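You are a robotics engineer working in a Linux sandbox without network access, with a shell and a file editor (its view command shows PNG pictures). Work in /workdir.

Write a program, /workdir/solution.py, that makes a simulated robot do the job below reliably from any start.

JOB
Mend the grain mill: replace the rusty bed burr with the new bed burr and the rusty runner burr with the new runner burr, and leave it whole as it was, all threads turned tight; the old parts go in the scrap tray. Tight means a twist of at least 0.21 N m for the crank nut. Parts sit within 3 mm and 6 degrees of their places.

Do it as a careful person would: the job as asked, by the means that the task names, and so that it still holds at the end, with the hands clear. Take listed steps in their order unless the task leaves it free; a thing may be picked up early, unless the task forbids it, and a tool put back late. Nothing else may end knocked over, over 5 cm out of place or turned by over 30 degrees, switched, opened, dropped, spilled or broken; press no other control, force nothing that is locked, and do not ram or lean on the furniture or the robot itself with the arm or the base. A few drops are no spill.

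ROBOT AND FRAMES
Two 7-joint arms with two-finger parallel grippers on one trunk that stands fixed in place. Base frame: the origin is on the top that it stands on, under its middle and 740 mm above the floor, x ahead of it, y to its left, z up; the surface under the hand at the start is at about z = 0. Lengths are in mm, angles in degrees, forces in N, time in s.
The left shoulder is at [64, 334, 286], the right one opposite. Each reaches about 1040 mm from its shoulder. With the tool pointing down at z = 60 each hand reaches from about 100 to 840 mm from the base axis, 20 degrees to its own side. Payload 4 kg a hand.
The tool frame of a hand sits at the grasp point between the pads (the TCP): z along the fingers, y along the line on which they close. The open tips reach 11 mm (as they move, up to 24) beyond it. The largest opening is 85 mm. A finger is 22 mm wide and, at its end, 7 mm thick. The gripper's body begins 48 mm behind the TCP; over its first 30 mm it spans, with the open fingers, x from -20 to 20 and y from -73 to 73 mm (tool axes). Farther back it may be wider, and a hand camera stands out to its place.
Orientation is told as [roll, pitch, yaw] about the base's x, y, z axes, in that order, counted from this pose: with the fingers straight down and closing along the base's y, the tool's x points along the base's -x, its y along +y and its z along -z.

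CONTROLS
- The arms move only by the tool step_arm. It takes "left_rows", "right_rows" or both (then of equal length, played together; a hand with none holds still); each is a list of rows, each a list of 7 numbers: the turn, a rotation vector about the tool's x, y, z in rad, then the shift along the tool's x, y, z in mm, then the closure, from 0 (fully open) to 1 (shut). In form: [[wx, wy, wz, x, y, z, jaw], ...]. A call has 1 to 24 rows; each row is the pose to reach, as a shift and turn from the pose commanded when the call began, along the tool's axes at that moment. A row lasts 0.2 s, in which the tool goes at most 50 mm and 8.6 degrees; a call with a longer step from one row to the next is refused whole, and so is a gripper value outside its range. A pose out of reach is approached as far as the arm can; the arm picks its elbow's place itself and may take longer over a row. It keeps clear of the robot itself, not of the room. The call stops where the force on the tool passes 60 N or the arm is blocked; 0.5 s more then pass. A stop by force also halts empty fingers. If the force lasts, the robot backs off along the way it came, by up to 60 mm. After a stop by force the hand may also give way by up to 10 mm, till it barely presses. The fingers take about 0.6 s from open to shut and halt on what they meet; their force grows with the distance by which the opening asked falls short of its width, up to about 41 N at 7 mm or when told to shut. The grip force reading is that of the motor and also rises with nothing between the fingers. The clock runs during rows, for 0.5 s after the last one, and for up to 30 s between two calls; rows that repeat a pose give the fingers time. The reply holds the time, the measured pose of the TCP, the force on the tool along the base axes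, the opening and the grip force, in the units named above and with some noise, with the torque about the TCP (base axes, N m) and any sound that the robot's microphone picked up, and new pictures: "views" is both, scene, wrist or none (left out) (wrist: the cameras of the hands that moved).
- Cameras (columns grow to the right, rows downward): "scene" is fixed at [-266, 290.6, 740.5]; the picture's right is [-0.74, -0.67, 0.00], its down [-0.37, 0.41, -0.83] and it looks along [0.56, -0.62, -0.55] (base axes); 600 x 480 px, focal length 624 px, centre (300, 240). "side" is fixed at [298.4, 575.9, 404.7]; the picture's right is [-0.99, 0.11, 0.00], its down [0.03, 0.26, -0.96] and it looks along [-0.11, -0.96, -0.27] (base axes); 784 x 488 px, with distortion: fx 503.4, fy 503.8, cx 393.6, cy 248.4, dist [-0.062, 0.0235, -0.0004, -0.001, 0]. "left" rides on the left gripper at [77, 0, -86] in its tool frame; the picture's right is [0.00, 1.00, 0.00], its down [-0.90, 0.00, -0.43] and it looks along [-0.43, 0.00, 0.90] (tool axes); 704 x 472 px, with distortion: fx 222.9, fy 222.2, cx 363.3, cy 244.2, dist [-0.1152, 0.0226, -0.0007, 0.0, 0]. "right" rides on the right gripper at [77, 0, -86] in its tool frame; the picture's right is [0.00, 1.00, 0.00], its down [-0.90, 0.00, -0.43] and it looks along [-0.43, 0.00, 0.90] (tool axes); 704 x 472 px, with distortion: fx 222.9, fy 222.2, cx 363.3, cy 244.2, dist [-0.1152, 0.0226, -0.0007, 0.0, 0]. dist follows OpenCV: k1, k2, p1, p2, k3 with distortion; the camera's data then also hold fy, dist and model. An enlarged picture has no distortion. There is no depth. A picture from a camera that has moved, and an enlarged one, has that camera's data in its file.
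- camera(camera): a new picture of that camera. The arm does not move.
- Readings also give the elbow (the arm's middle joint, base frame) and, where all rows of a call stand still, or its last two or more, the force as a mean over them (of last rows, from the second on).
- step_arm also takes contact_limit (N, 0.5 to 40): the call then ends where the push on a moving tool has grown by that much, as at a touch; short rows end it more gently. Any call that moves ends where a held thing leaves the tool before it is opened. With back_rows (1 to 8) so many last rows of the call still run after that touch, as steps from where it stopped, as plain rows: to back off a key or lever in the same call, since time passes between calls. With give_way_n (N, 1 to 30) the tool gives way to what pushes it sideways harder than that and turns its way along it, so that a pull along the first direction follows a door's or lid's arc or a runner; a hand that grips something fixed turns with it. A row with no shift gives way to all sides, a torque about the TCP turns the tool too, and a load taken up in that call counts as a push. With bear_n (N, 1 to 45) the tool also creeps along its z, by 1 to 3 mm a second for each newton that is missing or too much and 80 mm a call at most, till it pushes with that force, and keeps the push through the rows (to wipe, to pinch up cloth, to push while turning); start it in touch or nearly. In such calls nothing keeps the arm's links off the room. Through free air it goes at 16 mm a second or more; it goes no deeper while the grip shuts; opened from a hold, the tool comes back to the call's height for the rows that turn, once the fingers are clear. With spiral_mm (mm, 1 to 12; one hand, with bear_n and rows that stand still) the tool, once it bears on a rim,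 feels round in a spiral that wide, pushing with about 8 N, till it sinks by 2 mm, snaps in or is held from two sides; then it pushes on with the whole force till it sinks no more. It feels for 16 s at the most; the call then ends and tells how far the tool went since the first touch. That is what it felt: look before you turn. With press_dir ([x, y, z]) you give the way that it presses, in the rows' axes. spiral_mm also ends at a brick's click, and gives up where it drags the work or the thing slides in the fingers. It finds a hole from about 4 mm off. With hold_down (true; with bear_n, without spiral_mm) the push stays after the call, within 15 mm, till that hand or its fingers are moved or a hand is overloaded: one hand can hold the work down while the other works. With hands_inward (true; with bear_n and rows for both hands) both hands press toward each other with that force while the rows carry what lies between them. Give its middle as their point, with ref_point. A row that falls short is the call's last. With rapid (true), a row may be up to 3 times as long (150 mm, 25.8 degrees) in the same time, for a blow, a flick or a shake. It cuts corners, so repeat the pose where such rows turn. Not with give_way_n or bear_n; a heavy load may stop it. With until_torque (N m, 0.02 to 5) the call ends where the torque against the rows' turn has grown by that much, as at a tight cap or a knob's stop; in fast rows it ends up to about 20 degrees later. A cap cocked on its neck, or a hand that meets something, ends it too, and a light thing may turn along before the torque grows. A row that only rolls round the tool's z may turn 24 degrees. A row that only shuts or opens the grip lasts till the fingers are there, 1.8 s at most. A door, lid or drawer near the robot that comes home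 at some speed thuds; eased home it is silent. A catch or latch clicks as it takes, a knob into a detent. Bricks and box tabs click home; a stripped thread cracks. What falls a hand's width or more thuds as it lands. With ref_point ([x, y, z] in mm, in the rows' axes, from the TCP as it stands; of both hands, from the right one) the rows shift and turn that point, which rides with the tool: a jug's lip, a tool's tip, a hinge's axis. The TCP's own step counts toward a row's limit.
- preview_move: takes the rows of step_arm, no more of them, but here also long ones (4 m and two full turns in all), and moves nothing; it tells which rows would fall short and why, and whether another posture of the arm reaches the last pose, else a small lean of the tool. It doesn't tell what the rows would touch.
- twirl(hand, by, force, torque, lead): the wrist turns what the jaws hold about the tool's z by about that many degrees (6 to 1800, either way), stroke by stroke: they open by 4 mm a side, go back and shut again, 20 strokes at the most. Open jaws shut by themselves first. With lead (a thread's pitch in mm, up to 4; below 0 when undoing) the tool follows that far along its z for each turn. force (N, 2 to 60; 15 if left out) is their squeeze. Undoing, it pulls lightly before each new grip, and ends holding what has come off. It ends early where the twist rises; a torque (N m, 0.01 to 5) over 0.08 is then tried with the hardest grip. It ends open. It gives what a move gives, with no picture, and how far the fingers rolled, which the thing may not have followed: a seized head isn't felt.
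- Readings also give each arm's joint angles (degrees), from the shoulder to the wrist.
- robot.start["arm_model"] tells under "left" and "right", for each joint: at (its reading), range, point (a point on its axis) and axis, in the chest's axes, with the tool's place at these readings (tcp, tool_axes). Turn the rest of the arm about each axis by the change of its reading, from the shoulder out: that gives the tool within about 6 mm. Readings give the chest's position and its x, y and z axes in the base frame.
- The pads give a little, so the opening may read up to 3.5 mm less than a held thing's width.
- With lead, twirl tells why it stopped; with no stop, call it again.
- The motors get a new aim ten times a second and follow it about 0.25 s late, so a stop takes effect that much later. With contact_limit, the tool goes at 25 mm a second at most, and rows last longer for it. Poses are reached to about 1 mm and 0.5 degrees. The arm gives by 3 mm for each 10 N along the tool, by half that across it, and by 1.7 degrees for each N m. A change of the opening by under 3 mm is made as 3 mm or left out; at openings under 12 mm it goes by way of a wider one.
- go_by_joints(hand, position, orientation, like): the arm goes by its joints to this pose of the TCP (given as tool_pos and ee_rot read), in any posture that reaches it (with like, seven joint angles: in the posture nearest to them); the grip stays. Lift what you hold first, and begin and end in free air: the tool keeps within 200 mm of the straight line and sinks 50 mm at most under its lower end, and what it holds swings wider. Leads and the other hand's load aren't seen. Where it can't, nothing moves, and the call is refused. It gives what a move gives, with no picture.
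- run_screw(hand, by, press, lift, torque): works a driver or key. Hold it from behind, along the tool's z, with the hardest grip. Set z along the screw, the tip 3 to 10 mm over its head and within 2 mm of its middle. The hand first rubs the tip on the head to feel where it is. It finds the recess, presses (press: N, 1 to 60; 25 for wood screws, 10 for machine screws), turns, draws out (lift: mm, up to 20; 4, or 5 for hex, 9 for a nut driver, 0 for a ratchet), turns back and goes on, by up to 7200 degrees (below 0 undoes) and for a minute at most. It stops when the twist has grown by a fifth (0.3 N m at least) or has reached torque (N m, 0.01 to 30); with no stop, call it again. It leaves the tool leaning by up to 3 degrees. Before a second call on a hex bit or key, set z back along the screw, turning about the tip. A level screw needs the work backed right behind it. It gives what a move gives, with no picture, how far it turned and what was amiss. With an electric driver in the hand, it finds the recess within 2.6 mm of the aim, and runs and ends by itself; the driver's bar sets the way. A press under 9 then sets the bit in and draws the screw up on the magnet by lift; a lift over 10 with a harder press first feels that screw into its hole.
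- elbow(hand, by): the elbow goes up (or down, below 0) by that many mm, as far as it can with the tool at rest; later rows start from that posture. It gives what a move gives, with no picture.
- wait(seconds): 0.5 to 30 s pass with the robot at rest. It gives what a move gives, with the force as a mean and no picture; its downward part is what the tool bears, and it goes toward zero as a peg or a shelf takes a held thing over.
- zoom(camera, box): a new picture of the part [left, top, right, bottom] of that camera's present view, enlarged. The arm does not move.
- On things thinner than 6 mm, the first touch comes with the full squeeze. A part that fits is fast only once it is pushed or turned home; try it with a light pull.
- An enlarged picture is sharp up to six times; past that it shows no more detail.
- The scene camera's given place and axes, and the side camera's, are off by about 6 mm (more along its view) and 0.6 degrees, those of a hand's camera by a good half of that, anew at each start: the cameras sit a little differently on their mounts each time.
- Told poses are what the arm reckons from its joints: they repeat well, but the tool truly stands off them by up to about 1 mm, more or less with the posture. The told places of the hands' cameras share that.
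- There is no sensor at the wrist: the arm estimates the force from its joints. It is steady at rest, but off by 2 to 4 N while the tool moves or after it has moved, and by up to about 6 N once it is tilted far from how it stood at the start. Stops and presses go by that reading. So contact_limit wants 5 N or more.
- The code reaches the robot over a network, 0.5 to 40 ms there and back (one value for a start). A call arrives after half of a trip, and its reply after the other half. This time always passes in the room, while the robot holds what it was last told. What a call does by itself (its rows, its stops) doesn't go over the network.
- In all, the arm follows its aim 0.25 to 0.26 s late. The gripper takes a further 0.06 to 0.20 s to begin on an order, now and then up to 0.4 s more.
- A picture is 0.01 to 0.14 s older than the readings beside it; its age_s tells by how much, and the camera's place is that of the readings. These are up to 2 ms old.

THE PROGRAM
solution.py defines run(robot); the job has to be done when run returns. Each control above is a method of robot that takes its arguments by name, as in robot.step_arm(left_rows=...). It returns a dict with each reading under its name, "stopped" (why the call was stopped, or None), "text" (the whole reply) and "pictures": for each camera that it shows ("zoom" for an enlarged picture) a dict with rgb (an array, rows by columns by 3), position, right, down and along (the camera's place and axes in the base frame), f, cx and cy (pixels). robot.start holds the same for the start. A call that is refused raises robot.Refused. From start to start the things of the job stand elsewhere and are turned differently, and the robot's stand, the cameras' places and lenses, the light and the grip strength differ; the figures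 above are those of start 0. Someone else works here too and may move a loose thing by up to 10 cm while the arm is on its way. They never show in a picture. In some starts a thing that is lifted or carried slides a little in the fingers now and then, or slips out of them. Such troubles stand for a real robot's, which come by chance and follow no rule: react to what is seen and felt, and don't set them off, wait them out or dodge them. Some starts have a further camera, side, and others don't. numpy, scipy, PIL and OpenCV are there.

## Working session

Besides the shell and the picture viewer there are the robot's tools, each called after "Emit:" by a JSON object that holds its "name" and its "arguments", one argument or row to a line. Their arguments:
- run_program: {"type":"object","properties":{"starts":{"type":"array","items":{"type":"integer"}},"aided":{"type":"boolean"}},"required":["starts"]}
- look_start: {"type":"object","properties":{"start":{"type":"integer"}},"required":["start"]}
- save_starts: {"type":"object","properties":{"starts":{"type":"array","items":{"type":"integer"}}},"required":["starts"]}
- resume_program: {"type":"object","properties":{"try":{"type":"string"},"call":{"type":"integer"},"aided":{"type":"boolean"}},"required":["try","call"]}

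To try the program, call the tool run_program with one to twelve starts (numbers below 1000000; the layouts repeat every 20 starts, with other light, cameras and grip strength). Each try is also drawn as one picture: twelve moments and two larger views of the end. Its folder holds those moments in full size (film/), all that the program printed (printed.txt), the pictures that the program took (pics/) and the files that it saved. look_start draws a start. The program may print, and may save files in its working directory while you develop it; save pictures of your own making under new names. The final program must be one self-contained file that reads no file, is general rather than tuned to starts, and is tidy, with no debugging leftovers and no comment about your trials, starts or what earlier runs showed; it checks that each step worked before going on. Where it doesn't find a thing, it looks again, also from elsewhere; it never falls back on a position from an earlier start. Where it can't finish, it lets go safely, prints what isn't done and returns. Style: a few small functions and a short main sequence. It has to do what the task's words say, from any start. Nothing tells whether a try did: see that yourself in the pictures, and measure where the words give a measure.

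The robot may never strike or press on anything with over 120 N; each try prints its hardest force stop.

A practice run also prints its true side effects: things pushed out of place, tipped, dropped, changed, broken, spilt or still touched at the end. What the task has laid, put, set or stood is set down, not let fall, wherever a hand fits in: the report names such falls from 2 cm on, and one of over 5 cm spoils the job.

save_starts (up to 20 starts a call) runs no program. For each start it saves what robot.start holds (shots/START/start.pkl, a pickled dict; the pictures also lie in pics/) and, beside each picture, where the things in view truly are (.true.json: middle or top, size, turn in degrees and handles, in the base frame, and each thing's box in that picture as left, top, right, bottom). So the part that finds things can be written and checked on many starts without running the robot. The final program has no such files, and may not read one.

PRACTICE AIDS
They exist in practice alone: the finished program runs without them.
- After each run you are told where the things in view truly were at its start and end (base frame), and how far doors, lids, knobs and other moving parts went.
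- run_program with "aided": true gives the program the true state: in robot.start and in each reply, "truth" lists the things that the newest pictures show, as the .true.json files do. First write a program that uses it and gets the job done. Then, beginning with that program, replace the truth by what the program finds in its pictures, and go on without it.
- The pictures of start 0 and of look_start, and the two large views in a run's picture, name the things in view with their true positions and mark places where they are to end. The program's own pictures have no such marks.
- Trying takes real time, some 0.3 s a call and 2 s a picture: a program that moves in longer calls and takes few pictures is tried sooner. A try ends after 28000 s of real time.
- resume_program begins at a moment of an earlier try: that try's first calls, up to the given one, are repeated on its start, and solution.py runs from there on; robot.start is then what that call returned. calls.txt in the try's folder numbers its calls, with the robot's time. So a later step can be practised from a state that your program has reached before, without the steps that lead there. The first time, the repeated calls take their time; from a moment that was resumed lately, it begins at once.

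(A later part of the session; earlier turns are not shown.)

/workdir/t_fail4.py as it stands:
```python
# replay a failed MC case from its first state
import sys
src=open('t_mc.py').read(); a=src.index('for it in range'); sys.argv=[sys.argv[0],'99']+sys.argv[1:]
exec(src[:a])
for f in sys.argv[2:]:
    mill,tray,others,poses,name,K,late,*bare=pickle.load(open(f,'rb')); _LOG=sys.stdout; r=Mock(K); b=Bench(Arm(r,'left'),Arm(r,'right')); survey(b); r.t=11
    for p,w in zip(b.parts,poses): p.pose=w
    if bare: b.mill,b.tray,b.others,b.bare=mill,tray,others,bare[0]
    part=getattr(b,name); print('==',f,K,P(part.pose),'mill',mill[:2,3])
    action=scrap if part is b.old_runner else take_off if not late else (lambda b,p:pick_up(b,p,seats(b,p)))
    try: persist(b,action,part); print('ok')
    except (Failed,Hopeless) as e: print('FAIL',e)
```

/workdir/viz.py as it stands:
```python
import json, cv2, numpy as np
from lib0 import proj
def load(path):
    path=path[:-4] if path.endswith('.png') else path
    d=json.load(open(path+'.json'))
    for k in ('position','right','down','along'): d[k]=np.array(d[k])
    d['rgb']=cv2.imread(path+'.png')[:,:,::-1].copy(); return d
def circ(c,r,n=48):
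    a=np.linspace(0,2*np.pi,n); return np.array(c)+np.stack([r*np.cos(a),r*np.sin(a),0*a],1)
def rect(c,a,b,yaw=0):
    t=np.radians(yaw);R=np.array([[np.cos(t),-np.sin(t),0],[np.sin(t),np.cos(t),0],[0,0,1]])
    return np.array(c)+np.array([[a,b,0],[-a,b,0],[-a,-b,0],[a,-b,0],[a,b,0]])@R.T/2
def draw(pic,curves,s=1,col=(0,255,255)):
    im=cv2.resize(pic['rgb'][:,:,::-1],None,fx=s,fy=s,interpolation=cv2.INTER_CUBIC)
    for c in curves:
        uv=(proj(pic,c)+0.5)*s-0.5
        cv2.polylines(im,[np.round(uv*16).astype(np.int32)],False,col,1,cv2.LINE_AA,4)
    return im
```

```bash
cd /workdir && cat src/e_arm.py
```

```text
# ---------------------------------------------------------------- an arm

TIME_LIMIT = 2600.0
UPPER_ARM, FOREARM, HAND = 420.8, 314.3, 309.5


class Arm:
    def __init__(self, robot, side):
        self.robot, self.side, self.reading = robot, side, robot.start
        self.sign = 1 if side == "left" else -1
        self.shoulder = np.array([*robot.start["arm_model"][side]["point"][0][:2], 0]) + robot.start["chest position"]
        self.mount = np.zeros(6)
        self.opening = 85.0
        self.part, self.hold = None, None   # what it holds, and its pose in the tool frame
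        self.width = 0.0                    # of that part between the fingers
        self.parked = self.slipped = False
        self.refused = []                   # tool poses that it could not get to
        self.start_tool, self.lens = self.tool, robot.start["pictures"][side]
        self.tint = tint_of(self.lens)

    def read(self, name):
        return np.array(self.reading[f"{self.side}_{name}"], float)

    @property
    def tool(self):
        roll, tilt, yaw = self.read("ee_rot")
        return tool_pose(self.read("tool_pos"), yaw + 180, tilt, roll)

    def call(self, control, **arguments):
        """Run a control that moves the arm; tells whether it was stopped early."""
        try:
            self.reading = getattr(self.robot, control)(**arguments)
        except self.robot.Refused as refusal:
            raise Failed(f"the {self.side} arm refused a move: {refusal}") from refusal
        LOGCALL(self, control, arguments)  # DEV
        if self.part and not self.feels(self.width):
            part, self.part, self.slipped = self.part, None, True
            part.lose(self.tool @ self.hold, "slipped in the fingers")
        return bool(self.reading["stopped"])

    def feels(self, width):
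        return abs(self.read("grip_width") - width + 1) < 3.5 and self.read("finger_force") > 10

    def rows(self, tools):
        steps = np.linalg.inv(self.tool) @ np.array(tools)
        turns = Rotation.from_matrix(steps[:, :3, :3]).as_rotvec()
        return np.c_[turns, steps[:, :3, 3], np.full(len(steps), 1 - self.opening / 85)].tolist()

    def step(self, rows, **options):
        return self.call("step_arm", **{f"{self.side}_rows": rows}, **options)

    def polar(self, tool):
        heading, tilt, roll = tool_angles(tool)
        offset = tool[:3, 3] - self.shoulder
        azimuth = bearing(offset)
        return np.array([azimuth, np.hypot(*offset[:2]), tool[2, 3], wrap(heading - azimuth), tilt, roll])

    def from_polar(self, azimuth, radius, z, turn=0.0, tilt=0.0, roll=0.0):
        return tool_pose(self.shoulder * [1, 1, 0] + radius * unit(azimuth) + z * UP, azimuth + turn, tilt, roll)

    def path(self, corners, stride, swing=7.6):
        """Poses through the corners, on arcs round the shoulder and never twisting the wrist past its back."""
        poses = []
        for start, end in zip(corners, corners[1:]):
            a, b = self.polar(start), self.polar(end)
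            d = b - a
            length = np.linalg.norm([np.radians(d[0]) * max(a[1], b[1]), d[1], d[2]])
            count = int(max(length / stride, np.hypot(abs(d[0] + d[3]) + abs(d[5]), d[4]) / swing)) + 1
            poses += [self.from_polar(*(a + d * k / count)) for k in range(1, count + 1)]
        return poses

    def move(self, *corners, stride=40.0, **options):
        """Go through the corners; tells whether the hand was stopped or fell short."""
        poses = self.path([self.tool, *[corner for corner in corners for _ in range(2)][:-1]], stride)
        for first in range(0, len(poses), 22):
            some = poses[first:first + 22]
            if self.step(self.rows(some), **options) or np.linalg.norm((self.tool - some[-1])[:3, 3]) > 8:
                return True
        return False

    def settle(self, tool):
        """Take out what is left of the way to a pose."""
        if np.linalg.norm(self.tool[:3, 3] - tool[:3, 3]) > 1.3:
            self.move(tool, stride=10)

    def rise(self, by, stride=20.0):
        return self.move(shifted(self.tool, by * UP), stride=stride)

    def grip(self, opening):
        self.opening = float(np.clip(opening, 0, 85))
        self.step([[0, 0, 0, 0, 0, 0, 1 - self.opening / 85]] * 2)

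    def reach(self, tools):
        """Margin of each tool pose to the ends of the arm's reach, to its easy turns and to the mast."""
        wrists = tools[:, :3, 3] - HAND * tools[:, :3, 2] - self.shoulder
        distance, azimuth = np.linalg.norm(wrists, axis=1), bearing(wrists.T)
        sag = np.arccos(np.clip((distance ** 2 + FOREARM ** 2 - UPPER_ARM ** 2) / (2 * distance * FOREARM), -1, 1))
        slope = np.arcsin(wrists[:, 2] / distance) - sag
        forearms = np.cos(slope) * unit(azimuth) + np.outer(UP, np.sin(slope))
        forearms = np.einsum("ik,kij->jk", forearms, tools[:, :3, :3])
        bend, twist = np.degrees(np.arccos(np.clip(forearms[2], -1, 1))), bearing(forearms)
        turn = wrap(bearing(tools[:, :3, 0].T) - azimuth)
        past_mast = np.where(-self.sign * wrists[:, 1] > 300, 45 + wrists[:, 0] * 330 / (abs(wrists[:, 1]) + 1), 99)
        level = np.minimum(400 * (0.42 - abs(tools[:, 2, 1])), 600 * (-0.12 - tools[:, 2, 2]))
        return np.min([distance - 258, 716 - distance, 125 - abs(turn), 150 - abs(twist), 4 * (bend - 8),
                       3 * (118 - bend), past_mast, level], 0) / 2

    def trust(self, tools):
        """Near 0 for tool poses like one that it could not get to, else 1."""
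        return np.prod([np.ones(tools.shape[:-2]), *(1 - likeness(tools, tool) for tool in self.refused)], 0)

    def can_follow(self, *corners):
        paths = (self.path([self.tool, *corners], stride, stride / 4) for stride in (120, 180, 270, 400, 999))
        rows = self.rows(next(path for path in paths if len(path) <= 24))
        try:
            answer = self.robot.preview_move(**{f"{self.side}_rows": rows})["text"]
        except self.robot.Refused as refusal:
            answer = str(refusal)
        LOGPIC(self, {}), LOG("preview", len(rows), answer[:300])  # DEV
        return "every row is in reach" in answer

    def unfold(self, azimuth, radius, z):
        """Go high over the table, with the elbow up and the wrist untwisted."""
        self.refused.clear()
        self.call("go_by_joints", hand=self.side, position=self.from_polar(azimuth, radius, z)[:3, 3].tolist(),
                  orientation=[0, 0, float(wrap(azimuth + 180))], like=[-self.sign * azimuth, 0, 0, 90, 0, 90, 0])

    def straighten(self):
        """Rise from where it is stuck and unfold there."""
        azimuth, radius, z = self.polar(self.tool)[:3]
        self.rise(max(330 - z, 1))
        self.unfold(np.clip(azimuth, -75, 75), np.clip(radius, 300, 420), 400)

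    def view(self, picture):
        return View({**picture, "rgb": (picture["rgb"] / self.tint).astype(np.float32)}, self.mount)

    def look(self):
        reply = self.robot.camera(camera=self.side)
        LOGPIC(self, reply)  # DEV
        return self.view(reply["pictures"][self.side])

    def zoom(self, points, margin):
        """An enlarged picture of these points, or None if they are out of view."""
        moved, lens = self.tool @ np.linalg.inv(self.start_tool), self.lens
        axes = {key: moved[:3, :3] @ lens[key] for key in ("right", "down", "along")}
        view = View({**lens, **axes, "position": apply(moved, np.array(lens["position"]))}, self.mount)
        pixels, pad = view.project(points), margin * view.scale(points.mean(0))
        low = np.maximum(pixels.min(0) - pad, 0)
        high = np.minimum(pixels.max(0) + pad, np.array(view.rgb.shape[1::-1]) - 1)
        if pad < 0 or (high - low).min() < 8:
            return None
        reply = self.robot.zoom(camera=self.side, box=[int(v) for v in (*low, *high)])
        LOGPIC(self, reply)  # DEV
        return self.view(reply["pictures"]["zoom"])
```

```bash
cd /workdir && cat src/d_parts.py; cat src/a_dev.py | head -120
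```

```text
# ---------------------------------------------------------------- the things

@dataclass(eq=False)
class Handle:
    """A cylinder of a part that the fingers can take."""
    width: float
    tip_z: float        # height of the fingertips over its foot
    foot: np.ndarray = field(default_factory=lambda: np.eye(4))
    headings: tuple = tuple(range(0, 360, 10))
    tilts: tuple = tuple(range(-117, 118, 9))
    slant: float = 27   # the tilt from which on the fingertips reach past its axis

    def grips(self, **choice):
        """Tool poses on it, in the part's frame, for all or the chosen headings and tilts."""
        found, tip = [], finger_reach(self.width)
        for tilt in choice.get("tilts", self.tilts):
            tool = tool_pose([0, 0, 0], 0, tilt)
            on_axis = apply(tool, np.array([-np.clip(tilt / 9, -7, 7), 0, tip - max(abs(tilt) - self.slant, 0) / 9]))
            lowest = apply(tool, np.array([[-11, 0, tip], [11, 0, tip]]))[:, 2].min()
            found.append(shifted(tool, [-on_axis[0], -on_axis[1], self.tip_z - lowest]))
        turns = np.array([self.foot @ pose([0, 0, 0], heading) for heading in choice.get("headings", self.headings)])
        return (turns[:, None] @ found).reshape(-1, 4, 4)


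@dataclass(eq=False)
class Part:
    name: str
    colour: str
    seat_z: float       # height of its underside in the mill
    handles: list       # the first is the one to mount it by
    tilts: tuple        # of the hand that mounts it; a tilt lets the spindle pass the palm
    period: float       # the turn after which it looks the same, 0 if it is round
    solids: list        # upright prisms round it: x, half length, radius, height
    walls: list         # its round walls, the widest first: x, radius, bottom, top
    outline: np.ndarray
    pose: np.ndarray = None
    missing: bool = False   # then pose is only where it was last believed to be
    yaw: float = 0.0        # of its seat

    @property
    def height(self):
        return max(solid[3] for solid in self.solids)

    @property
    def radius(self):
        return self.solids[0][2]

    @property
    def middle(self):
        return self.solids[0][3] / 2 * UP

    @cached_property
    def core(self):
        """Points inside it."""
        return np.array([[x + a * np.cos(k), 0, height * (k % 3 + 1) / 4] + 0.7 * radius * unit(15 * k)
                         for x, a, radius, height in self.solids[:2] for k in range(24)])

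    @cached_property
    def shell(self):
        """Its outermost points."""
        rims = [circle(radius, z, count=24)[:, :3] + [x, 0, 0] for x, radius, *ends in self.walls for z in ends]
        points = np.vstack([self.outline[:, :3], *rims])
        return points[ConvexHull(points).vertices]

    def balls(self, where):
        """Balls that cover it at a pose: x, y, z, radius and the half height that it fills when upright."""
        found = []
        for x, a, radius, height in self.solids:
            half = height / (2 + 2 * int(height / radius / 1.2))
            for u, z in product(np.linspace(-a, a, a // 7 + 1), np.arange(half, height, 2 * half)):
                found.append((*apply(where, np.array([x + u, 0, z])), np.hypot(radius, half), half))
        return np.array(found)

    def hull(self, where):
        return apply(where, self.shell)

    def underside(self, where):
        return self.hull(where)[:, 2].min()

    def lose(self, where, how):
        self.pose, self.missing = where, True
        raise Failed(f"the {self.name} {how}")


def both_ways(width, tip_z, height):
    return [Handle(width, tip_z), Handle(width, tip_z, pose(height * UP, pitch=180))]


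def bed_burr(name, colour):
    outline = np.vstack([circle(28.8, 12, 1, 1), circle(29, 0, -1, 1), box(18.5, 18.5, 12), box(18.5, 18.5, 0, -1)])
    return Part(name, colour, 92, both_ways(58, 1.2, 12), (27,), 90, [(0, 0, 29, 12)], [(0, 29, 0, 12)], outline)


def runner_burr(name, colour):
    outline = np.vstack([circle(28.6, 12, 1, 1), circle(29, 0, -1, 1, 20), circle(10, 58, 1, 1, 20), box(14, 14, 68),
                         circle(4.4, 68, count=20), circle(4.4, 0, -1, count=10)])
    return Part(name, colour, 104, [Handle(20, 31), Handle(58, -2)], (38, 20, 0), 90, [(0, 0, 29, 12), (0, 0, 10, 68)],
                [(0, 29, 0, 12), (0, 10, 14, 58)], outline)


def mill_hopper():
    outline = np.vstack([circle(28.5, 77.7, 1, 1), circle(25.7, 77.7), circle(39, 0, -1, 1)])
    walls = [(0, 36, 4, 40), (0, 26.5, 49, 73)]
    return Part("hopper", "green", PLATE_Z, [Handle(57, 58)], (0,), 0, [(0, 0, 39, 77)], walls, outline)


def mill_crank():
    faces = [[circle(15, z, face, face < 0), box(14.5, 14.5, z, face)] for z, face in ((12, 1), (0, -1))]
    bar = [line([18, 8 * side, z], [x, 6.3 * side, z], face, (0, side * (face < 0), 0))
           for side in (-1, 1) for x, z, face in ((72, 7.5, 1), (92, 3.5, -1))]
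    handles = [Handle(30, 2, headings=(-10, 0, 10), tilts=(0, 14, 28)),
               Handle(30, 2, headings=(165, 180, 195), tilts=(0, -14, -28)), Handle(22, 17, pose([85, 0, 0]), slant=54),
               Handle(22, 8, pose([85, 0, 40], pitch=180), (-10, 0, 10, 170, 180, 190), range(-36, 37, 9)),
               Handle(22, 6, pose([85, 0, 40], pitch=180), (80, 90, 100, 260, 270, 280), (-63, -54, 54, 63))]
    solids = [(0, 0, 15, 12), (45, 33, 8, 8), (85, 0, 11, 40)]
    return Part("crank", "black", 162, handles, (0,), 360, solids, [(0, 15, 0, 12), (85, 11, 18, 38)],
                np.vstack([*faces[0], *faces[1], *bar]))


def crank_nut():
    outline = np.vstack([circle(4.3, 15), circle(14.3, 15), circle(14.3, 4, -1), circle(10, 0, -1), circle(4.3, 0, -1)])
    return Part("crank nut", "brass", 174, both_ways(29, 3.5, 15), (0,), 0, [(0, 0, 14.5, 15)],
                [(0, 14.7, 4, 15), (0, 10, 0, 4)], outline)


def frame(length, width, band):
    outer, inner = (strip(-length - more, length + more, 0, width + more) for more in (band, 0))
    return lambda x, y: outer(x, y) & ~inner(x, y)


TIP = np.vstack([circle(3, 0), circle(4, -1, count=20)])
KNOB = circle(5, 28, count=8)[None, :, :3] + [85, 0, 0]     # points in the wooden knob of the crank
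TRAY_RIM = box(199, 119, 22, count=20)
DISC_MARKS = [("steel", 12, ring(15, 27), 1), ("steel", 4, ring(34, 44), -1)]
MILL_MARKS = [("green", PLATE_Z, strip(-58, 58, 0, 58), 0.7), ("green", PLATE_Z, frame(68, 68, 20), -0.4),
              ("brass", TIP_Z, ring(5, 12), 0.3)]
TRAY_MARKS = [("steel", 10, strip(-88, 88, 0, 48), 0.7), ("steel", 15, frame(106, 66, 16), -0.7),
              ("wood", 10, strip(-88, 88, 0, 48), -0.3), ("wood", 15, frame(106, 66, 16), 0.3)]
LEAFLET_MARKS = [("paper", 8, strip(4, 16, 0, 205), 0.5), ("paper", 45, strip(30, 36, 0, 205), 0.2),
                 ("wood", 0, strip(-22, -6, 0, 205), 0.3), ("paper", 0, strip(-22, -6, 0, 205), -0.3),
                 ("paper", 8, strip(4, 16, 220, 250), -0.3), ("paper", 45, strip(30, 36, 220, 250), -0.2)]

# Obstacles are upright prisms with rounded corners: x, y, half length, half width, radius, height.
MILL_SOLIDS = [(0, 0, 80, 80, 0, 18), (0, 0, 64, 64, 0, PLATE_Z), (0, 0, 0, 0, 33, 92), (0, 0, 0, 0, 13, 104),
               (0, 0, 0, 0, 4, TIP_Z)]
TRAY_SOLIDS = [(0, 59, 100, 0, 2, 22), (0, -59, 100, 0, 2, 22), (99, 0, 0, 60, 2, 22), (-99, 0, 0, 60, 2, 22)]
TRAY_INSIDE = [(0, 0, 100, 60, 0, 22)]
LEAFLET_SOLIDS = [(100 + 9 * k, 0, 100 - 9 * k, 212, 0, 25 * k + 18) for k in range(11)]
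TRUNK_SOLIDS = [(60, 330, 0, 0, 50, 999), (60, -330, 0, 0, 50, 999), (0, 0, 0, 0, 48, 110), (-20, 0, 90, 35, 0, 130),
                (-60, 0, 65, 0, 22, 200), (-80, 0, 65, 0, 22, 300), (-100, 0, 65, 0, 22, 999)]


def placed(where, solids):
    """Solids in the base frame: x, y, half length, half width, radius, top, yaw."""
    return [(*apply(where, np.array([x, y, 0.0]))[:2], a, b, radius, where[2, 3] + height, yaw_of(where))
            for x, y, a, b, radius, height in solids]


def bounds(part):
    """A part as obstacles."""
    if lean_of(part.pose) < 10:
        return placed(part.pose, [(x, 0, a, 0, radius, height) for x, a, radius, height in part.solids])
    return [(x, y, 0, 0, radius, z + radius, 0) for x, y, z, radius, _ in part.balls(part.pose)]


def beside(points, obstacles):
    """Level distance from each point to each obstacle, below 0 inside it."""
    x, y, a, b, radius, _, yaw = np.array(obstacles, np.float32).T
    dx, dy = points[..., :1] - x, points[..., 1:2] - y
    c, s = np.cos(np.radians(yaw)), np.sin(np.radians(yaw))
    u, v = abs(c * dx + s * dy) - a, abs(c * dy - s * dx) - b
    return np.where(np.minimum(u, v) > 0, np.hypot(u, v), np.maximum(u, v)) - radius


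def clearance(tools, balls, obstacles):
    """Least room between the obstacles and balls (x, y, z, radius, half height) that ride with each tool pose."""
    points = carried(tools, balls[:, :3]).astype(np.float32)
    over = points[..., 2:] - balls[:, 4:] - np.array(obstacles)[:, 5]
    return np.maximum(beside(points, obstacles) - balls[:, 3:4], over).min((1, 2))


def finger_reach(width):
    return np.interp(width, [17, 29, 42, 59, 72, 85], [24.7, 24, 22.6, 19.6, 16, 11])


def hand_balls(width):
    """The hand and wrist as balls in the tool frame; the first is the camera."""
    tip, half = finger_reach(width), width / 2
    balls = [(77, 0, -100, 28), (0, 0, -62, 20), (0, 0, -100, 42), (0, 0, -135, 42)]
    balls += [(0, 0, z, 48) for z in range(-170, -330, -38)]
    for side in (-1, 1):
        balls += [(x, side * (half + 4), tip - back, 4) for x in (-7, 7) for back in (4, 15, 27)]
        balls += [(0, side * (half + 12), tip - 42, 13), (0, side * (half / 2 + 32), -62, 20),
                  (45, side * 20, -160, 32)]
    return np.array([(*ball, ball[3]) for ball in balls], float)
import time, pickle
_T0 = time.time(); _LOG = open("log.txt", "w"); _TRUTH = {}; _N = [0, 0]; _LAST = [None]; _FREE = []
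def LOG(*a): print(*a, file=_LOG, flush=True)
def P(m): return "(%.1f %.1f %.1f y%.1f l%.1f)" % (*m[:3, 3], yaw_of(m), lean_of(m))
def LOGCALL(arm, control, a):
    r = arm.reading; g = lambda k: r[arm.side + "_" + k]; _N[0] += 1
    opt = " ".join(f"{k}={v}" for k, v in a.items() if k in ("contact_limit", "bear_n", "spiral_mm", "until_torque", "give_way_n"))
    ex = " | ".join(l for l in r["text"].split("\n") if not l.startswith(("left_", "right_", "chest", "t:", "left joints", "right joints", "stopped")))
    n = len(a.get(arm.side + "_rows", []))
    LOG("  #%d [%d] t%.1f" % (_N[0], time.time() - _T0, r["t"]), arm.side[0], control[:5], n, opt, "p", g("tool_pos"), "r", g("ee_rot"), "F", g("contact_force"), "Tz", g("wrist_torque")[2], "w", g("grip_width"), "gf", g("finger_force"), "q", [int(v) for v in g("joint angles")], (r["stopped"] or "")[:90], ex[:300])
def LOGPIC(arm, r):
    _N[0] += 1; _LAST[0] = r.get("truth")
    for t in r.get("truth") or []:
        if t and "centre" in t: _TRUTH[t["name"]] = t
def TRUE(part):
    t = _TRUTH.get({"hopper": "mill hopper", "crank": "mill crank"}.get(part.name, part.name), None)
    if not t: return ""
    c = np.array(t["centre"], float) - [0, 0, part.height / 2]
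    if part.name == "crank": c -= 41 * unit(t["yaw"])
    return "TRUE (%.1f %.1f %.1f y%.0f l%.0f)" % (*c, t["yaw"], t["tilt"])
def SAVE(n, a): cv2.imwrite(n, a.astype(np.uint8) * 255)
def OVER(view, outline, where, text, guess, arm):
    pickle.dump(dict(picture={k: v for k, v in view.picture.items() if k != "rgb"}, mount=arm.mount, guess=guess, found=where, text=text, tool=arm.tool, hold=arm.hold if arm.part else None, truth=_LAST[0]), open("s%03d.pkl" % _N[0], "wb"))
    im = U8(view.picture)["rgb"][:, :, ::-1].copy(); _N[1] += 1
    for u in view.project(apply(where, outline[:, :3])): cv2.circle(im, tuple(int(x) for x in np.round(np.clip(u, -99, 9999) * 16)), 20, (255, 255, 0), -1, cv2.LINE_AA, 4)
    cv2.putText(im, "#%d %s" % (_N[0], text), (5, im.shape[0] - 10), 0, 0.8, (255, 255, 255), 2)
    cv2.imwrite("o%03d.jpg" % _N[0], im)
    LOG("      pic #%d" % _N[0], "mount", np.round(view.position - view.picture["position"], 2).tolist())
def EXTRA(arm):
    for cam in (arm.side, "scene"):
        r = arm.robot.camera(camera=cam); LOGPIC(arm, r)
    LOG("EXTRA #%d" % _N[0], [(n, t["centre"], t["yaw"], t["tilt"]) for n, t in _TRUTH.items() if n.split()[0] in ("mill", "new", "rusty", "crank")])
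def STAGE(bench, action, part):
    LOG("=====", action.__name__, part.name, "after call", _N[0], "t", bench.left.reading["t"])
    state = dict(mill=bench.mill, tray=bench.tray, bare=bench.bare, others=bench.others, mount=bench.left.mount, parts=[(p.pose, p.yaw) for p in bench.parts])
    pickle.dump(state, open("state_%s_%s.pkl" % (action.__name__, part.name.replace(" ", "_")), "wb"))
def EXAMINED(bench, part, point, floor, views, score, found):
    LOG("examined", part.name, "%.2f" % score, np.round(point), P(found) if views else None, "middle", np.round(apply(found, part.height / 2 * UP)) if views else None, _TRUTH.get({"hopper": "mill hopper", "crank": "mill crank"}.get(part.name, part.name)))
    pickle.dump(dict(pictures=[U8(v.picture) for v in views], mount=bench.left.mount, point=point, floor=floor, name=part.name, found=found, score=score, truth=dict(_TRUTH), mill=bench.mill), open("e%03d.pkl" % _N[0], "wb"))
    ims = []
    for v in views:
        im = U8(v.picture)["rgb"][:, :, ::-1].copy()
        for u in v.project(apply(found, part.outline[:, :3])): cv2.circle(im, tuple(int(x) for x in np.round(np.clip(u, -99, 9999) * 16)), 24, (255, 255, 0), -1, cv2.LINE_AA, 4)
        ims.append(cv2.resize(im, (int(im.shape[1] * 400 / im.shape[0]), 400), interpolation=cv2.INTER_AREA))
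    if ims: cv2.imwrite("e%03d.jpg" % _N[0], cv2.putText(np.hstack(ims), "#%d %s %.2f" % (_N[0], part.name, score), (5, 390), 0, 0.8, (255, 255, 255), 2))
def SEARCHED(bench, part, view):
    pickle.dump(dict(picture=U8(view.picture), mount=bench.left.mount, name=part.name, truth=dict(_TRUTH), mill=bench.mill, others=bench.others, tray=bench.tray, parts=[(p.pose, p.missing) for p in bench.parts]), open("w%03d.pkl" % _N[0], "wb"))
def U8(p): return {**p, "rgb": np.clip(p["rgb"] + .5, 0, 255).astype(np.uint8)}
```

```bash
cd /workdir && cat t_fail3.py; cat f4.sh; cat t_mc.py; ls tmp/mock | head -40; ls
```

```text
import sys
src=open('t_mock.py').read(); src=src[:src.index('for K in [int')]
exec(src)
for f in sys.argv[1:]:
    mill,tray,others,poses,name,K,late,*bare=pickle.load(open(f,'rb')); r=Mock(K); b=Bench(Arm(r,'left'),Arm(r,'right')); survey(b)
    for p,w in zip(b.parts,poses): p.pose=w
    if bare: b.mill,b.tray,b.others,b.bare=mill,tray,others,bare[0]
    part=getattr(b,name); print('==',f,K,P(part.pose),'mill',mill[:2,3])
    for arm in (b.left,b.right):
      for h in part.handles:
        T=part.pose@h.grips(); balls=hand_balls(h.width+16); floor=part.underside(part.pose)
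        low=(T[:,2,:3]@balls[:,:3].T+T[:,2,3:]-balls[:,3]).min(1)-floor; ok=(low>.3)&(abs(T[:,2,1])<.42); T=T[ok]
        if not len(T): print('  ',arm.side,h.width,'none above floor'); continue
        reach=np.minimum(arm.reach(T),arm.reach(pose(110*UP)@T)); O=b.obstacles(part); room=clearance(T,balls,O); k=np.minimum(reach,room).argmax()
        pts=apply(T[k],balls[:,:3]); d=np.maximum(beside(pts,O)-balls[:,3:4],pts[:,2:]-balls[:,4:]-np.array(O)[:,5]); i,j=np.unravel_index(d.argmin(),d.shape)
        print('  ',arm.side,h.width,'n',len(T),'fine',((reach>3)&(room>3)).sum(),'best reach %.0f room %.1f'%(reach[k],room[k]),np.round(arm.polar(T[k])[3:]),'ball',balls[i,:4],'obst',np.round(O[j]),'max room %.0f'%room.max())
# replay failed MC cases compactly
n=0; A=""; B=""; for f in "$@"; do n=$((n+1)); if [ $((n%2)) = 1 ]; then A="$A $f"; else B="$B $f"; fi; done
(timeout 560 python3 t_fail4.py $A > tmp/mc1.txt 2>&1 & timeout 560 python3 t_fail4.py $B > tmp/mc2.txt 2>&1; wait)
cat tmp/mc1.txt tmp/mc2.txt | grep "^==\|nudged\|set down\|^ok\|FAIL\|MISHAP\|Error\|line" | sed 's/ short.*//' | cut -c1-150 | awk '!($0 in seen) || /^ok|FAIL/ {print} {seen[$0]=1} /^==/ {delete seen}'
# Monte Carlo of planning after a drop: python3 t_mc.py seed count [kinds]
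import sys,copy,random
src=open('t_mock.py').read(); src=src[:src.index('for K in [int')]
src=src.replace("if W[2,3]<floor: s.state[x]=shifted(T,(floor-W[2,3])*UP)","if arm.part.underside(W)<floor: s.state[x]=shifted(T,(floor-arm.part.underside(W))*UP)")
exec(src)
def examine(bench,part,point,floor):
    park(bench,bench.right); R=shifted(part.pose,-part.pose[:3,3]); R=rest(part,R); part.pose=shifted(R,part.pose[:3,3]*[1,1,0]-part.underside(R)*UP); part.missing=False; return 1,part.pose
search=lambda b,p:examine(b,p,None,0)
rng=random.Random(int(sys.argv[1]))
KINDS={'runner112':('new_runner',dict(pitch=111)),'oldrunner':('old_runner',dict(pitch=111)),'hopper93':('hopper',dict(pitch=93)),'hopper103':('hopper',dict(pitch=103)),'crank82':('crank',None),'crank163':('crank',dict(pitch=-17,roll=180)),'nut90':('nut',dict(pitch=90)),'nut180':('nut',dict(pitch=180)),'bed180':('new_bed',dict(pitch=180)),
 'bed0':('new_bed',{}),'nut0':('nut',{}),'crank0':('crank',{}),'hopper0':('hopper',{}),'runner0':('new_runner',{})}
def rest(part,R):
    h=ConvexHull(part.shell); n=h.equations[:,:3]; c=h.points[h.simplices]; n=n[np.linalg.norm(np.cross(c[:,1]-c[:,0],c[:,2]-c[:,0]),axis=1)>(700 if part.name=='crank' else 0)]; k=(R[:3,:3]@n.T)[2].argmin(); a=R[:3,:3]@n[k]; ax=np.cross(a,-UP); M=np.eye(4)
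    if np.linalg.norm(ax)>1e-6: M[:3,:3]=Rotation.from_rotvec(ax/np.linalg.norm(ax)*np.arccos(-a[2])).as_matrix()
    return M@R
for it in range(int(sys.argv[2])):
  for kind in sys.argv[3:] or KINDS:
    K=rng.randrange(20); _LOG=open('mc%s.txt'%sys.argv[1],'w'); r=Mock(K); b=Bench(Arm(r,'left'),Arm(r,'right')); survey(b); name,ang=KINDS[kind]; part=getattr(b,name)
    order=[b.nut,b.crank,b.hopper]; late=part in (b.new_bed,b.new_runner,b.old_runner) or rng.random()<.5 or ang=={}
    for p in order:
        if p is part and not late: break
        p.pose=pose([0,0,0]); p.missing=True; p.pose=rng.choice(free_places(b,b.left,p)); p.missing=False
    if late:
        b.old_runner.pose=b.tray@pose([-40,0,2]); b.old_bed.pose=b.tray@pose([40,0,2]) if part is not b.old_runner else b.old_bed.pose
        for p in [b.new_bed,b.new_runner,b.hopper,b.crank,b.nut]:
            if p is part or part is b.old_runner: break
            p.pose=b.seat(p)
    a=part.pose[:3,3]*[1,1,0]; m=b.mill[:3,3]; part.missing=True
    while True:
        R=pose([0,0,0],rng.uniform(0,360))@rest(part,pose([0,0,0],**(ang if ang is not None else dict(roll=rng.choice([-82,82])))))@pose([0,0,0],rng.uniform(0,360)*(part is not b.crank))
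        q=a+(m-a)*rng.random()+np.array([rng.gauss(0,70),rng.gauss(0,70),0]); W=shifted(R,q-part.underside(R)*UP)
        if beside(np.vstack([part.hull(W),apply(W,part.core)]),b.obstacles(part)).min()>1 and q[0]>-40: break
    if os.environ.get('ROLL'):
        O=[o for o in b.obstacles(part) if o[0]>=0 or o[1]]; O=[o for o in O if o[3]!=212]+[(o[0],o[1],*o[2:]) for o in O if o[3]==212][:1]; W0=W
        for tr in range(200):
            d=unit(rng.uniform(0,360)); W=W0
            for st in range(70):
                H=np.vstack([part.hull(shifted(W,3*d)),apply(shifted(W,3*d),part.core)]); D=beside(H,O); D[:,-1]+=.72*H[:,2]
                if D.min()<0: break
                W=shifted(W,3*d)
            if D.min()<0 and W[0,3]>-40: break
    part.pose,part.missing=W,False; near=beside(part.hull(W),b.obstacles(part)).min(); t=time.time(); r.t=11; first=[p.pose.copy() for p in b.parts]
    action=scrap if part is b.old_runner else take_off if not late else (lambda b,p:pick_up(b,p,seats(b,p)))
    try: persist(b,action,part); res='ok'
    except (Failed,Hopeless) as e: res='FAIL '+str(e)
    _LOG.close(); L=open('mc%s.txt'%sys.argv[1]).read().split('\n'); pl=[(l.split(),n.split()) for l,n in zip(L,L[1:]) if l.startswith('plan')]
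    print(kind,'K',K,P(W),'mill',np.round(m[:2]),'near %.0f'%near,res,'|',' '.join('%s%s'%('R' if 'right' in w else '',n[1][:2] if n and n[0]=='try' else '-') for w,n in pl),'| nudges %d'%sum(l.startswith('nudged') for l in L),'| far %.0f'%max([np.hypot(float(l.split()[3][1:])-m[0],float(l.split()[4])-m[1]) for l in L if l.startswith('set down')],default=0),'| room',min([float(l.split()[2]) for l in L if l.startswith('travel')],default=99),'reach',round(r.minroom),'%.0fs'%(time.time()-t),flush=True)
    if res!='ok': pickle.dump((b.mill,b.tray,b.others,first,name,K,late),open('fail_%s_%s_%d.pkl'%(kind,sys.argv[1],it),'wb'))
fail_bed180_11_0.pkl
fail_crank163_12_0.pkl
fail_crank163_12_2.pkl
fail_crank163_12_4.pkl
fail_crank82_11_1.pkl
fail_crank82_11_2.pkl
fail_crank82_12_4.pkl
fail_hopper103_11_2.pkl
fail_hopper93_12_0.pkl
fail_nut0_21_0.pkl
fail_nut180_11_0.pkl
fail_nut90_11_3.pkl
fail_nut90_501_0.pkl
log.txt
log0.txt
log1.txt
log10.txt
log11.txt
log12.txt
log13.txt
log14.txt
log15.txt
log16.txt
log17.txt
log18.txt
log19.txt
log2.txt
log3.txt
log4.txt
log5.txt
log6.txt
log7.txt
log8.txt
log9.txt
mc1.txt
mc11.txt
mc12.txt
mc2.txt
mc21.txt
mc22.txt
build.py
calib_test.py
dims.py
ed.py
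ex1.py
ex2.py
ex3.py
ex4.py
ex5.py
ex6.py
f4.sh
lg.py
lgs.sh
lib0.py
lib1.py
mcsum.sh
mockall.sh
mont.py
pics
runs
shots
solution.py
src
start0
stats.py
summ.py
t_cases.py
t_cast.py
t_cast2.py
t_cast3.py
t_cast4.py
t_coarse.py
t_dims.py
t_elist.py
t_escore.py
t_exam.py
t_face.py
t_fail.py
t_fail2.py
t_fail3.py
t_fail4.py
t_feat.py
t_feat2.py
t_fit.py
t_free.py
t_hold.py
t_leads.py
t_like.py
t_like2.py
t_mc.py
t_mock.py
t_mockdrop.py
t_moved.py
t_pl2.py
t_plot.py
t_poss.py
t_real.py
t_sdata.py
t_search.py
t_sight.py
t_slide.py
t_survey.py
t_tmp.py
t_tmp2.py
t_tray.py
t_trayfit.py
t_w.py
t_wood.py
t_wood2.py
tl.py
tmp
viz.py
```

```bash
cd /workdir && awk 'NR>=349' runs/019_start250/calls.txt | cut -c1-100 | awk '{printf "%s:%s:%s ", $1,$2,substr($4,1,4)} END {print ""}' | fold -w 200; ls runs/019_start250/pics | tail -130 | tr '\n' ' '
```

```text
349:609.2:zoom 350:609.3:prev 351:612.3:step 352:612.3:zoom 353:612.4:prev 354:616.5:step 355:616.6:zoom 356:646.2:step 357:649.1:go_b 358:662.2:prev 359:662.3:prev 360:668.0:step 361:669.4:step 362:6
73.8:step 363:678.1:step 364:679.6:step 365:679.7:prev 366:679.8:prev 367:682.5:step 368:682.5:came 369:683.3:prev 370:683.3:prev 371:686.3:step 372:686.3:came 373:692.4:prev 374:692.4:prev 375:696.1:
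step 376:696.1:zoom 377:696.2:prev 378:696.3:prev 379:699.2:step 380:699.2:zoom 381:699.3:prev 382:699.4:prev 383:704.3:step 384:704.3:zoom 385:730.9:prev 386:735.4:step 387:737.1:go_b 388:751.6:prev 
389:751.7:prev 390:757.4:step 391:758.7:step 392:763.3:step 393:767.6:step 394:769.1:step 395:769.2:prev 396:769.2:prev 397:771.2:step 398:771.2:came 399:772.3:prev 400:772.3:prev 401:775.2:step 402:7
75.2:came 403:781.9:prev 404:782.0:prev 405:784.9:step 406:784.9:zoom 407:785.0:prev 408:785.0:prev 409:788.0:step 410:788.0:zoom 411:788.1:prev 412:788.1:prev 413:792.3:step 414:792.3:zoom 415:822.3:
prev 416:827.6:step 417:829.9:go_b 418:843.1:prev 419:843.1:prev 420:848.2:step 421:850.3:step 422:854.9:step 423:859.2:step 424:860.7:step 425:860.8:prev 426:860.8:prev 427:863.5:step 428:863.5:came 
429:864.5:prev 430:864.5:prev 431:867.6:step 432:867.6:came 433:875.6:prev 434:875.7:prev 435:878.7:step 436:878.8:zoom 437:878.9:prev 438:878.9:prev 439:881.9:step 440:881.9:zoom 441:882.0:prev 442:8
82.1:prev 443:886.2:step 444:886.2:zoom 445:916.2:prev 446:921.0:step 447:924.2:go_b 448:945.2:prev 449:945.3:prev 450:950.4:step 451:951.7:step 452:956.2:step 453:959.8:step 454:961.3:step 455:961.4:
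prev 456:961.4:prev 457:964.1:step 458:964.1:came 459:965.7:prev 460:965.7:prev 461:968.8:step 462:968.8:came 463:976.9:prev 464:976.9:prev 465:980.6:step 466:980.6:zoom 467:980.8:prev 468:980.8:prev 
469:983.7:step 470:983.7:zoom 471:983.9:prev 472:983.9:prev 473:988.0:step 474:988.1:zoom 475:1018.1:prev 476:1022.7:step 477:1025.0:go_b 478:1049.3:prev 479:1049.4:prev 480:1054.5:step 481:1056.7:ste
p 482:1061.2:step 483:1065.5:step 484:1067.1:step 485:1067.2:prev 486:1067.2:prev 487:1070.0:step 488:1070.0:came 489:1071.7:prev 490:1071.7:prev 491:1075.4:step 492:1075.5:came 493:1084.3:prev 494:10
84.4:prev 495:1087.3:step 496:1087.3:zoom 497:1087.4:prev 498:1087.5:prev 499:1090.4:step 500:1090.4:zoom 501:1090.5:prev 502:1090.6:prev 503:1094.7:step 504:1094.8:zoom 505:1124.8:prev 506:1129.5:ste
p 507:1131.9:go_b 508:1149.7:prev 509:1149.8:prev 510:1155.0:step 511:1156.3:step 512:1160.8:step 513:1164.3:step 514:1165.9:step 515:1166.0:prev 516:1166.0:prev 517:1168.1:step 518:1168.1:came 519:11
69.1:prev 520:1169.1:prev 521:1172.0:step 522:1172.1:came 523:1178.9:prev 524:1179.0:prev 525:1181.9:step 526:1182.0:zoom 527:1182.1:prev 528:1182.1:prev 529:1185.1:step 530:1185.1:zoom 531:1185.2:pre
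v 532:1185.3:prev 533:1189.4:step 534:1189.4:zoom 535:1219.5:prev 536:1224.1:step 537:1225.7:go_b 538:1247.5:prev 539:1247.6:prev 540:1253.3:step 541:1254.8:step 542:1259.2:step 543:1263.5:step 544:12
65.2:step 545:1265.3:prev 546:1265.4:prev 547:1269.1:step 548:1269.1:came 549:1270.5:prev 550:1270.5:prev 551:1273.5:step 552:1273.5:came 553:1282.2:prev 554:1282.2:prev 555:1285.3:step 556:1285.3:zoo
m 557:1285.4:prev 558:1285.5:prev 559:1288.4:step 560:1288.4:zoom 561:1288.5:prev 562:1288.6:prev 563:1292.7:step 564:1292.7:zoom 565:1322.8:prev 566:1327.6:step 567:1328.7:go_b 568:1347.3:prev 569:13
47.3:prev 570:1353.1:step 571:1354.8:step 572:1359.3:step 573:1363.6:step 574:1365.2:step 575:1365.2:prev 576:1365.3:prev 577:1369.0:step 578:1369.0:came 579:1370.6:prev 580:1370.6:prev 581:1373.6:ste
p 582:1373.6:came 583:1382.2:prev 584:1382.3:prev 585:1385.2:step 586:1385.2:zoom 587:1385.4:prev 588:1385.4:prev 589:1388.4:step 590:1388.4:zoom 591:1388.5:prev 592:1388.6:prev 593:1392.7:step 594:13
92.7:zoom 595:1422.8:prev 596:1428.1:step 597:1429.2:go_b 598:1449.5:prev 599:1449.6:prev 600:1455.3:step 601:1456.8:step 602:1461.4:step 603:1465.7:step 604:1467.2:step 605:1467.3:prev 606:1467.4:pre
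v 607:1471.1:step 608:1471.1:came 609:1472.6:prev 610:1472.6:prev 611:1475.6:step 612:1475.6:came 613:1483.8:prev 614:1483.9:prev 615:1486.8:step 616:1486.8:zoom 617:1487.0:prev 618:1487.0:prev 619:14
90.0:step 620:1490.0:zoom 621:1490.1:prev 622:1490.2:prev 623:1494.3:step 624:1494.3:zoom 625:1524.3:prev 626:1529.1:step 627:1530.3:go_b 628:1549.5:prev 629:1549.6:prev 630:1554.7:step 631:1556.4:ste
p 632:1560.8:step 633:1564.3:step 634:1565.8:step 
305_left.json 305_left.png 308_zoom.json 308_zoom.png 312_zoom.json 312_zoom.png 316_zoom.json 316_zoom.png 321_zoom.json 321_zoom.png 331_zoom.json 331_zoom.png 334_zoom.json 334_zoom.png 337_zoom.json 337_zoom.png 342_zoom.json 342_zoom.png 346_zoom.json 346_zoom.png 359_zoom.json 359_zoom.png 363_zoom.json 363_zoom.png 367_zoom.json 367_zoom.png 370_zoom.json 370_zoom.png 375_zoom.json 375_zoom.png 388_left.json 388_left.png 391_left.json 391_left.png 394_zoom.json 394_zoom.png 397_zoom.json 397_zoom.png 400_zoom.json 400_zoom.png 415_left.json 415_left.png 419_left.json 419_left.png 423_zoom.json 423_zoom.png 427_zoom.json 427_zoom.png 431_zoom.json 431_zoom.png 447_left.json 447_left.png 451_left.json 451_left.png 455_zoom.json 455_zoom.png 459_zoom.json 459_zoom.png 463_zoom.json 463_zoom.png 478_left.json 478_left.png 483_left.json 483_left.png 487_zoom.json 487_zoom.png 491_zoom.json 491_zoom.png 495_zoom.json 495_zoom.png 510_left.json 510_left.png 515_left.json 515_left.png 519_zoom.json 519_zoom.png 523_zoom.json 523_zoom.png 527_zoom.json 527_zoom.png 542_left.json 542_left.png 547_left.json 547_left.png 551_zoom.json 551_zoom.png 555_zoom.json 555_zoom.png 559_zoom.json 559_zoom.png 574_left.json 574_left.png 578_left.json 578_left.png 582_zoom.json 582_zoom.png 586_zoom.json 586_zoom.png 591_zoom.json 591_zoom.png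 606_left.json 606_left.png 610_left.json 610_left.png 614_zoom.json 614_zoom.png 618_zoom.json 618_zoom.png 622_zoom.json 622_zoom.png 637_left.json 637_left.png 641_left.json 641_left.png 645_zoom.json 645_zoom.png 649_zoom.json 649_zoom.png 654_zoom.json 654_zoom.png 669_left.json 669_left.png 673_left.json 673_left.png 677_zoom.json 677_zoom.png 681_zoom.json 681_zoom.png 685_zoom.json 685_zoom.png 
```

```bash
cd /workdir && python3 - <<'E'
import cv2,numpy as np,json
ids=[394,397,400,423,427,431,455,459,463,487,491,495,519,523,527,551,555,559,582,586,591,614,618,622,645,649,654,677,681,685]
ims=[]
for i in ids:
    im=cv2.imread(f'runs/019_start250/pics/{i}_zoom.png'); im=cv2.resize(im,(230,230),interpolation=cv2.INTER_AREA); cv2.putText(im,str(i),(4,18),0,.6,(255,255,255),2); ims.append(im)
cv2.imwrite('tmp/m250.png',np.vstack([np.hstack(ims[k:k+6]) for k in range(0,30,6)]))
E
cat t_fail4.py; sed -n 1,80p t_mock.py
```

```text
# replay a failed MC case from its first state
import sys
src=open('t_mc.py').read(); a=src.index('for it in range'); sys.argv=[sys.argv[0],'99']+sys.argv[1:]
exec(src[:a])
for f in sys.argv[2:]:
    mill,tray,others,poses,name,K,late,*bare=pickle.load(open(f,'rb')); _LOG=sys.stdout; r=Mock(K); b=Bench(Arm(r,'left'),Arm(r,'right')); survey(b); r.t=11
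    for p,w in zip(b.parts,poses): p.pose=w
    if bare: b.mill,b.tray,b.others,b.bare=mill,tray,others,bare[0]
    part=getattr(b,name); print('==',f,K,P(part.pose),'mill',mill[:2,3])
    action=scrap if part is b.old_runner else take_off if not late else (lambda b,p:pick_up(b,p,seats(b,p)))
    try: persist(b,action,part); print('ok')
    except (Failed,Hopeless) as e: print('FAIL',e)
import sys,os,pickle,glob,time
sys.path.insert(0,'/workdir')
from stats import truth
from viz import load
TR={s:truth(s) for s in range(20)}; ST={s:pickle.load(open(f'shots/{s}/start.pkl','rb')) for s in range(20)}
src=open('solution.py').read(); os.makedirs('tmp/mock',exist_ok=True); os.chdir('tmp/mock')
exec(src)
LOGCALL=lambda *a:None; OVER=lambda *a:None; EXTRA=lambda *a:None; SAVE=lambda *a:None; STAGE=lambda b,a,p:LOG('=====',a.__name__,p.name)
class Mock:
    class Refused(Exception): pass
    def __init__(s,k):
        s.start=dict(ST[k]); s.state={x:tool_pose(s.start[x+'_tool_pos'],180) for x in('left','right')}; s.t=0; s.w={'left':85,'right':85}; s.bench=None; s.calls=0; s.minroom=99; s.maxz=0
    def reply(s,stopped=None):
        r=dict(t=s.t,stopped=stopped,text='')
        for x,T in s.state.items():
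            h,t,ro=tool_angles(T); r.update({x+'_tool_pos':T[:3,3].copy(),x+'_ee_rot':[ro,t,h-180],x+'_grip_width':s.w[x],x+'_joint angles':[0]*7,x+'_finger_force':30,x+'_contact_force':[0,0,0],x+'_wrist_torque':[0,0,.5 if s.w[x]<30 else 0]})
        return r
    def go_by_joints(s,hand,position,orientation,like): s.state[hand]=tool_pose(position,orientation[2]+180); s.t+=4; return s.reply()
    def twirl(s,**k): return s.reply('torque asked')
    def preview_move(s,**k):
        rows=np.array(list(k.values())[0]); R=Rotation.from_rotvec(np.vstack([[0,0,0],rows[:,:3]]))
        if np.degrees((R[:-1].inv()*R[1:]).magnitude()).sum()>720 or np.linalg.norm(np.diff(np.vstack([[0,0,0],rows[:,3:6]]),axis=0),axis=1).sum()>4000: print('preview too long')
        return dict(text='every row is in reach')
    def step_arm(s,**k):
        x='left' if 'left_rows' in k else 'right'; rows=k[x+'_rows']; assert 1<=len(rows)<=24; B=s.state[x]; prev=B; s.calls+=1; arm=getattr(s.bench,x)
        for r in rows:
            D=np.eye(4); D[:3,:3]=Rotation.from_rotvec(r[:3]).as_matrix(); D[:3,3]=r[3:6]; T=B@D; d=np.linalg.inv(prev)@T
            rv=np.degrees(Rotation.from_matrix(d[:3,:3]).as_rotvec()); L=np.linalg.norm(d[:3,3])
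            assert L<=50 and (np.linalg.norm(rv)<=8.6 or (np.hypot(*rv[:2])<.1 and abs(rv[2])<=24.001)),(rv,L)
            s.t+=max(.2,L/25 if 'contact_limit' in k else 0,abs(rv[2])/70); prev=T; w=85*(1-r[6])
            if w<s.w[x]-1 or w>s.w[x]: 
                s.w[x]=w
                for p in s.bench.parts:
                    for h in p.handles:
                        if abs(h.width-10-w)<.1: s.w[x]=h.width-1
            if arm.part and 'contact_limit' in k:
                W=T@arm.hold; floor=arm.part.seat_z+(7.5 if arm.part is s.bench.nut else 0) if s.bench.on_spindle(W) else 0
                if W[2,3]<floor: s.state[x]=shifted(T,(floor-W[2,3])*UP); s.t+=.5; return s.reply('force')
            if arm.reach(T[None])[0]<-2 and s.t>10: LOG('REACH',arm.reach(T[None]),np.round(arm.polar(T))); s.minroom=min(s.minroom,arm.reach(T[None])[0])
        s.state[x]=prev; s.t+=.5; return s.reply()
class V:
    def shows(s,*a): return np.ones(3)
Arm.look=lambda s:V(); Arm.zoom=lambda *a:None
sight=lambda arm,part,guess,span,turn=None:(1,guess)
fit=lambda v,o,g,*a:(1,g)
check_hold=lambda arm:True
match=lambda *a,**k:(0,np.eye(4))
def survey(b):
    r=b.left.robot; r.bench=b; T=TR[K]; M=np.array(T['mill hopper']['centre'])*[1,1,0]
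    b.right.unfold(*PARKING['right']); b.right.parked=True; b.left.unfold(*LOOKOUTS[0])
    b.mill=pose(M); b.tray=pose(M+[40,-290,0],90); L=T.get('mill leaflet',dict(centre=[500,-100,0],yaw=-90))
    b.others=placed(pose(np.array(L['centre'])*[1,1,0],L['yaw']+90)@pose([-97,0,0]),LEAFLET_SOLIDS)+[(*(M[:2]+[130,280]),0,0,25,60,0),(*(M[:2]+[130,460]),0,0,60,110,0)]
    for p in b.parts:
        p.yaw=-90; p.pose=b.seat(p)
        if p.name in T and 'new' in p.name: p.pose=pose(np.array(T[p.name]['centre'])*[1,1,0],T[p.name]['yaw'])
    b.bare=(GRID_X<M[0]+440)&(GRID_X>-60)&(abs(GRID_Y-M[1])<600)
for K in [int(a) for a in sys.argv[1:]] or range(20):
    _LOG=open(f'log{K}.txt','w'); t=time.time(); r=Mock(K); print(K,end=' '); run(r); _LOG.close()
    L=open(f'log{K}.txt').read().split('\n'); pl=[(l.split(),n.split()) for l,n in zip(L,L[1:]) if l.startswith('plan')]
    print('    calls',r.calls,'reach',round(r.minroom),'%.0fs'%(time.time()-t),' '.join('%s%s:%s'%(w[1][0]+w[2][0],'R' if 'right' in w else '',n[1][:2] if n[0]=='try' else '-') for w,n in pl), 'travel',min(float(l.split()[2]) for l in L if l.startswith('travel')))
```

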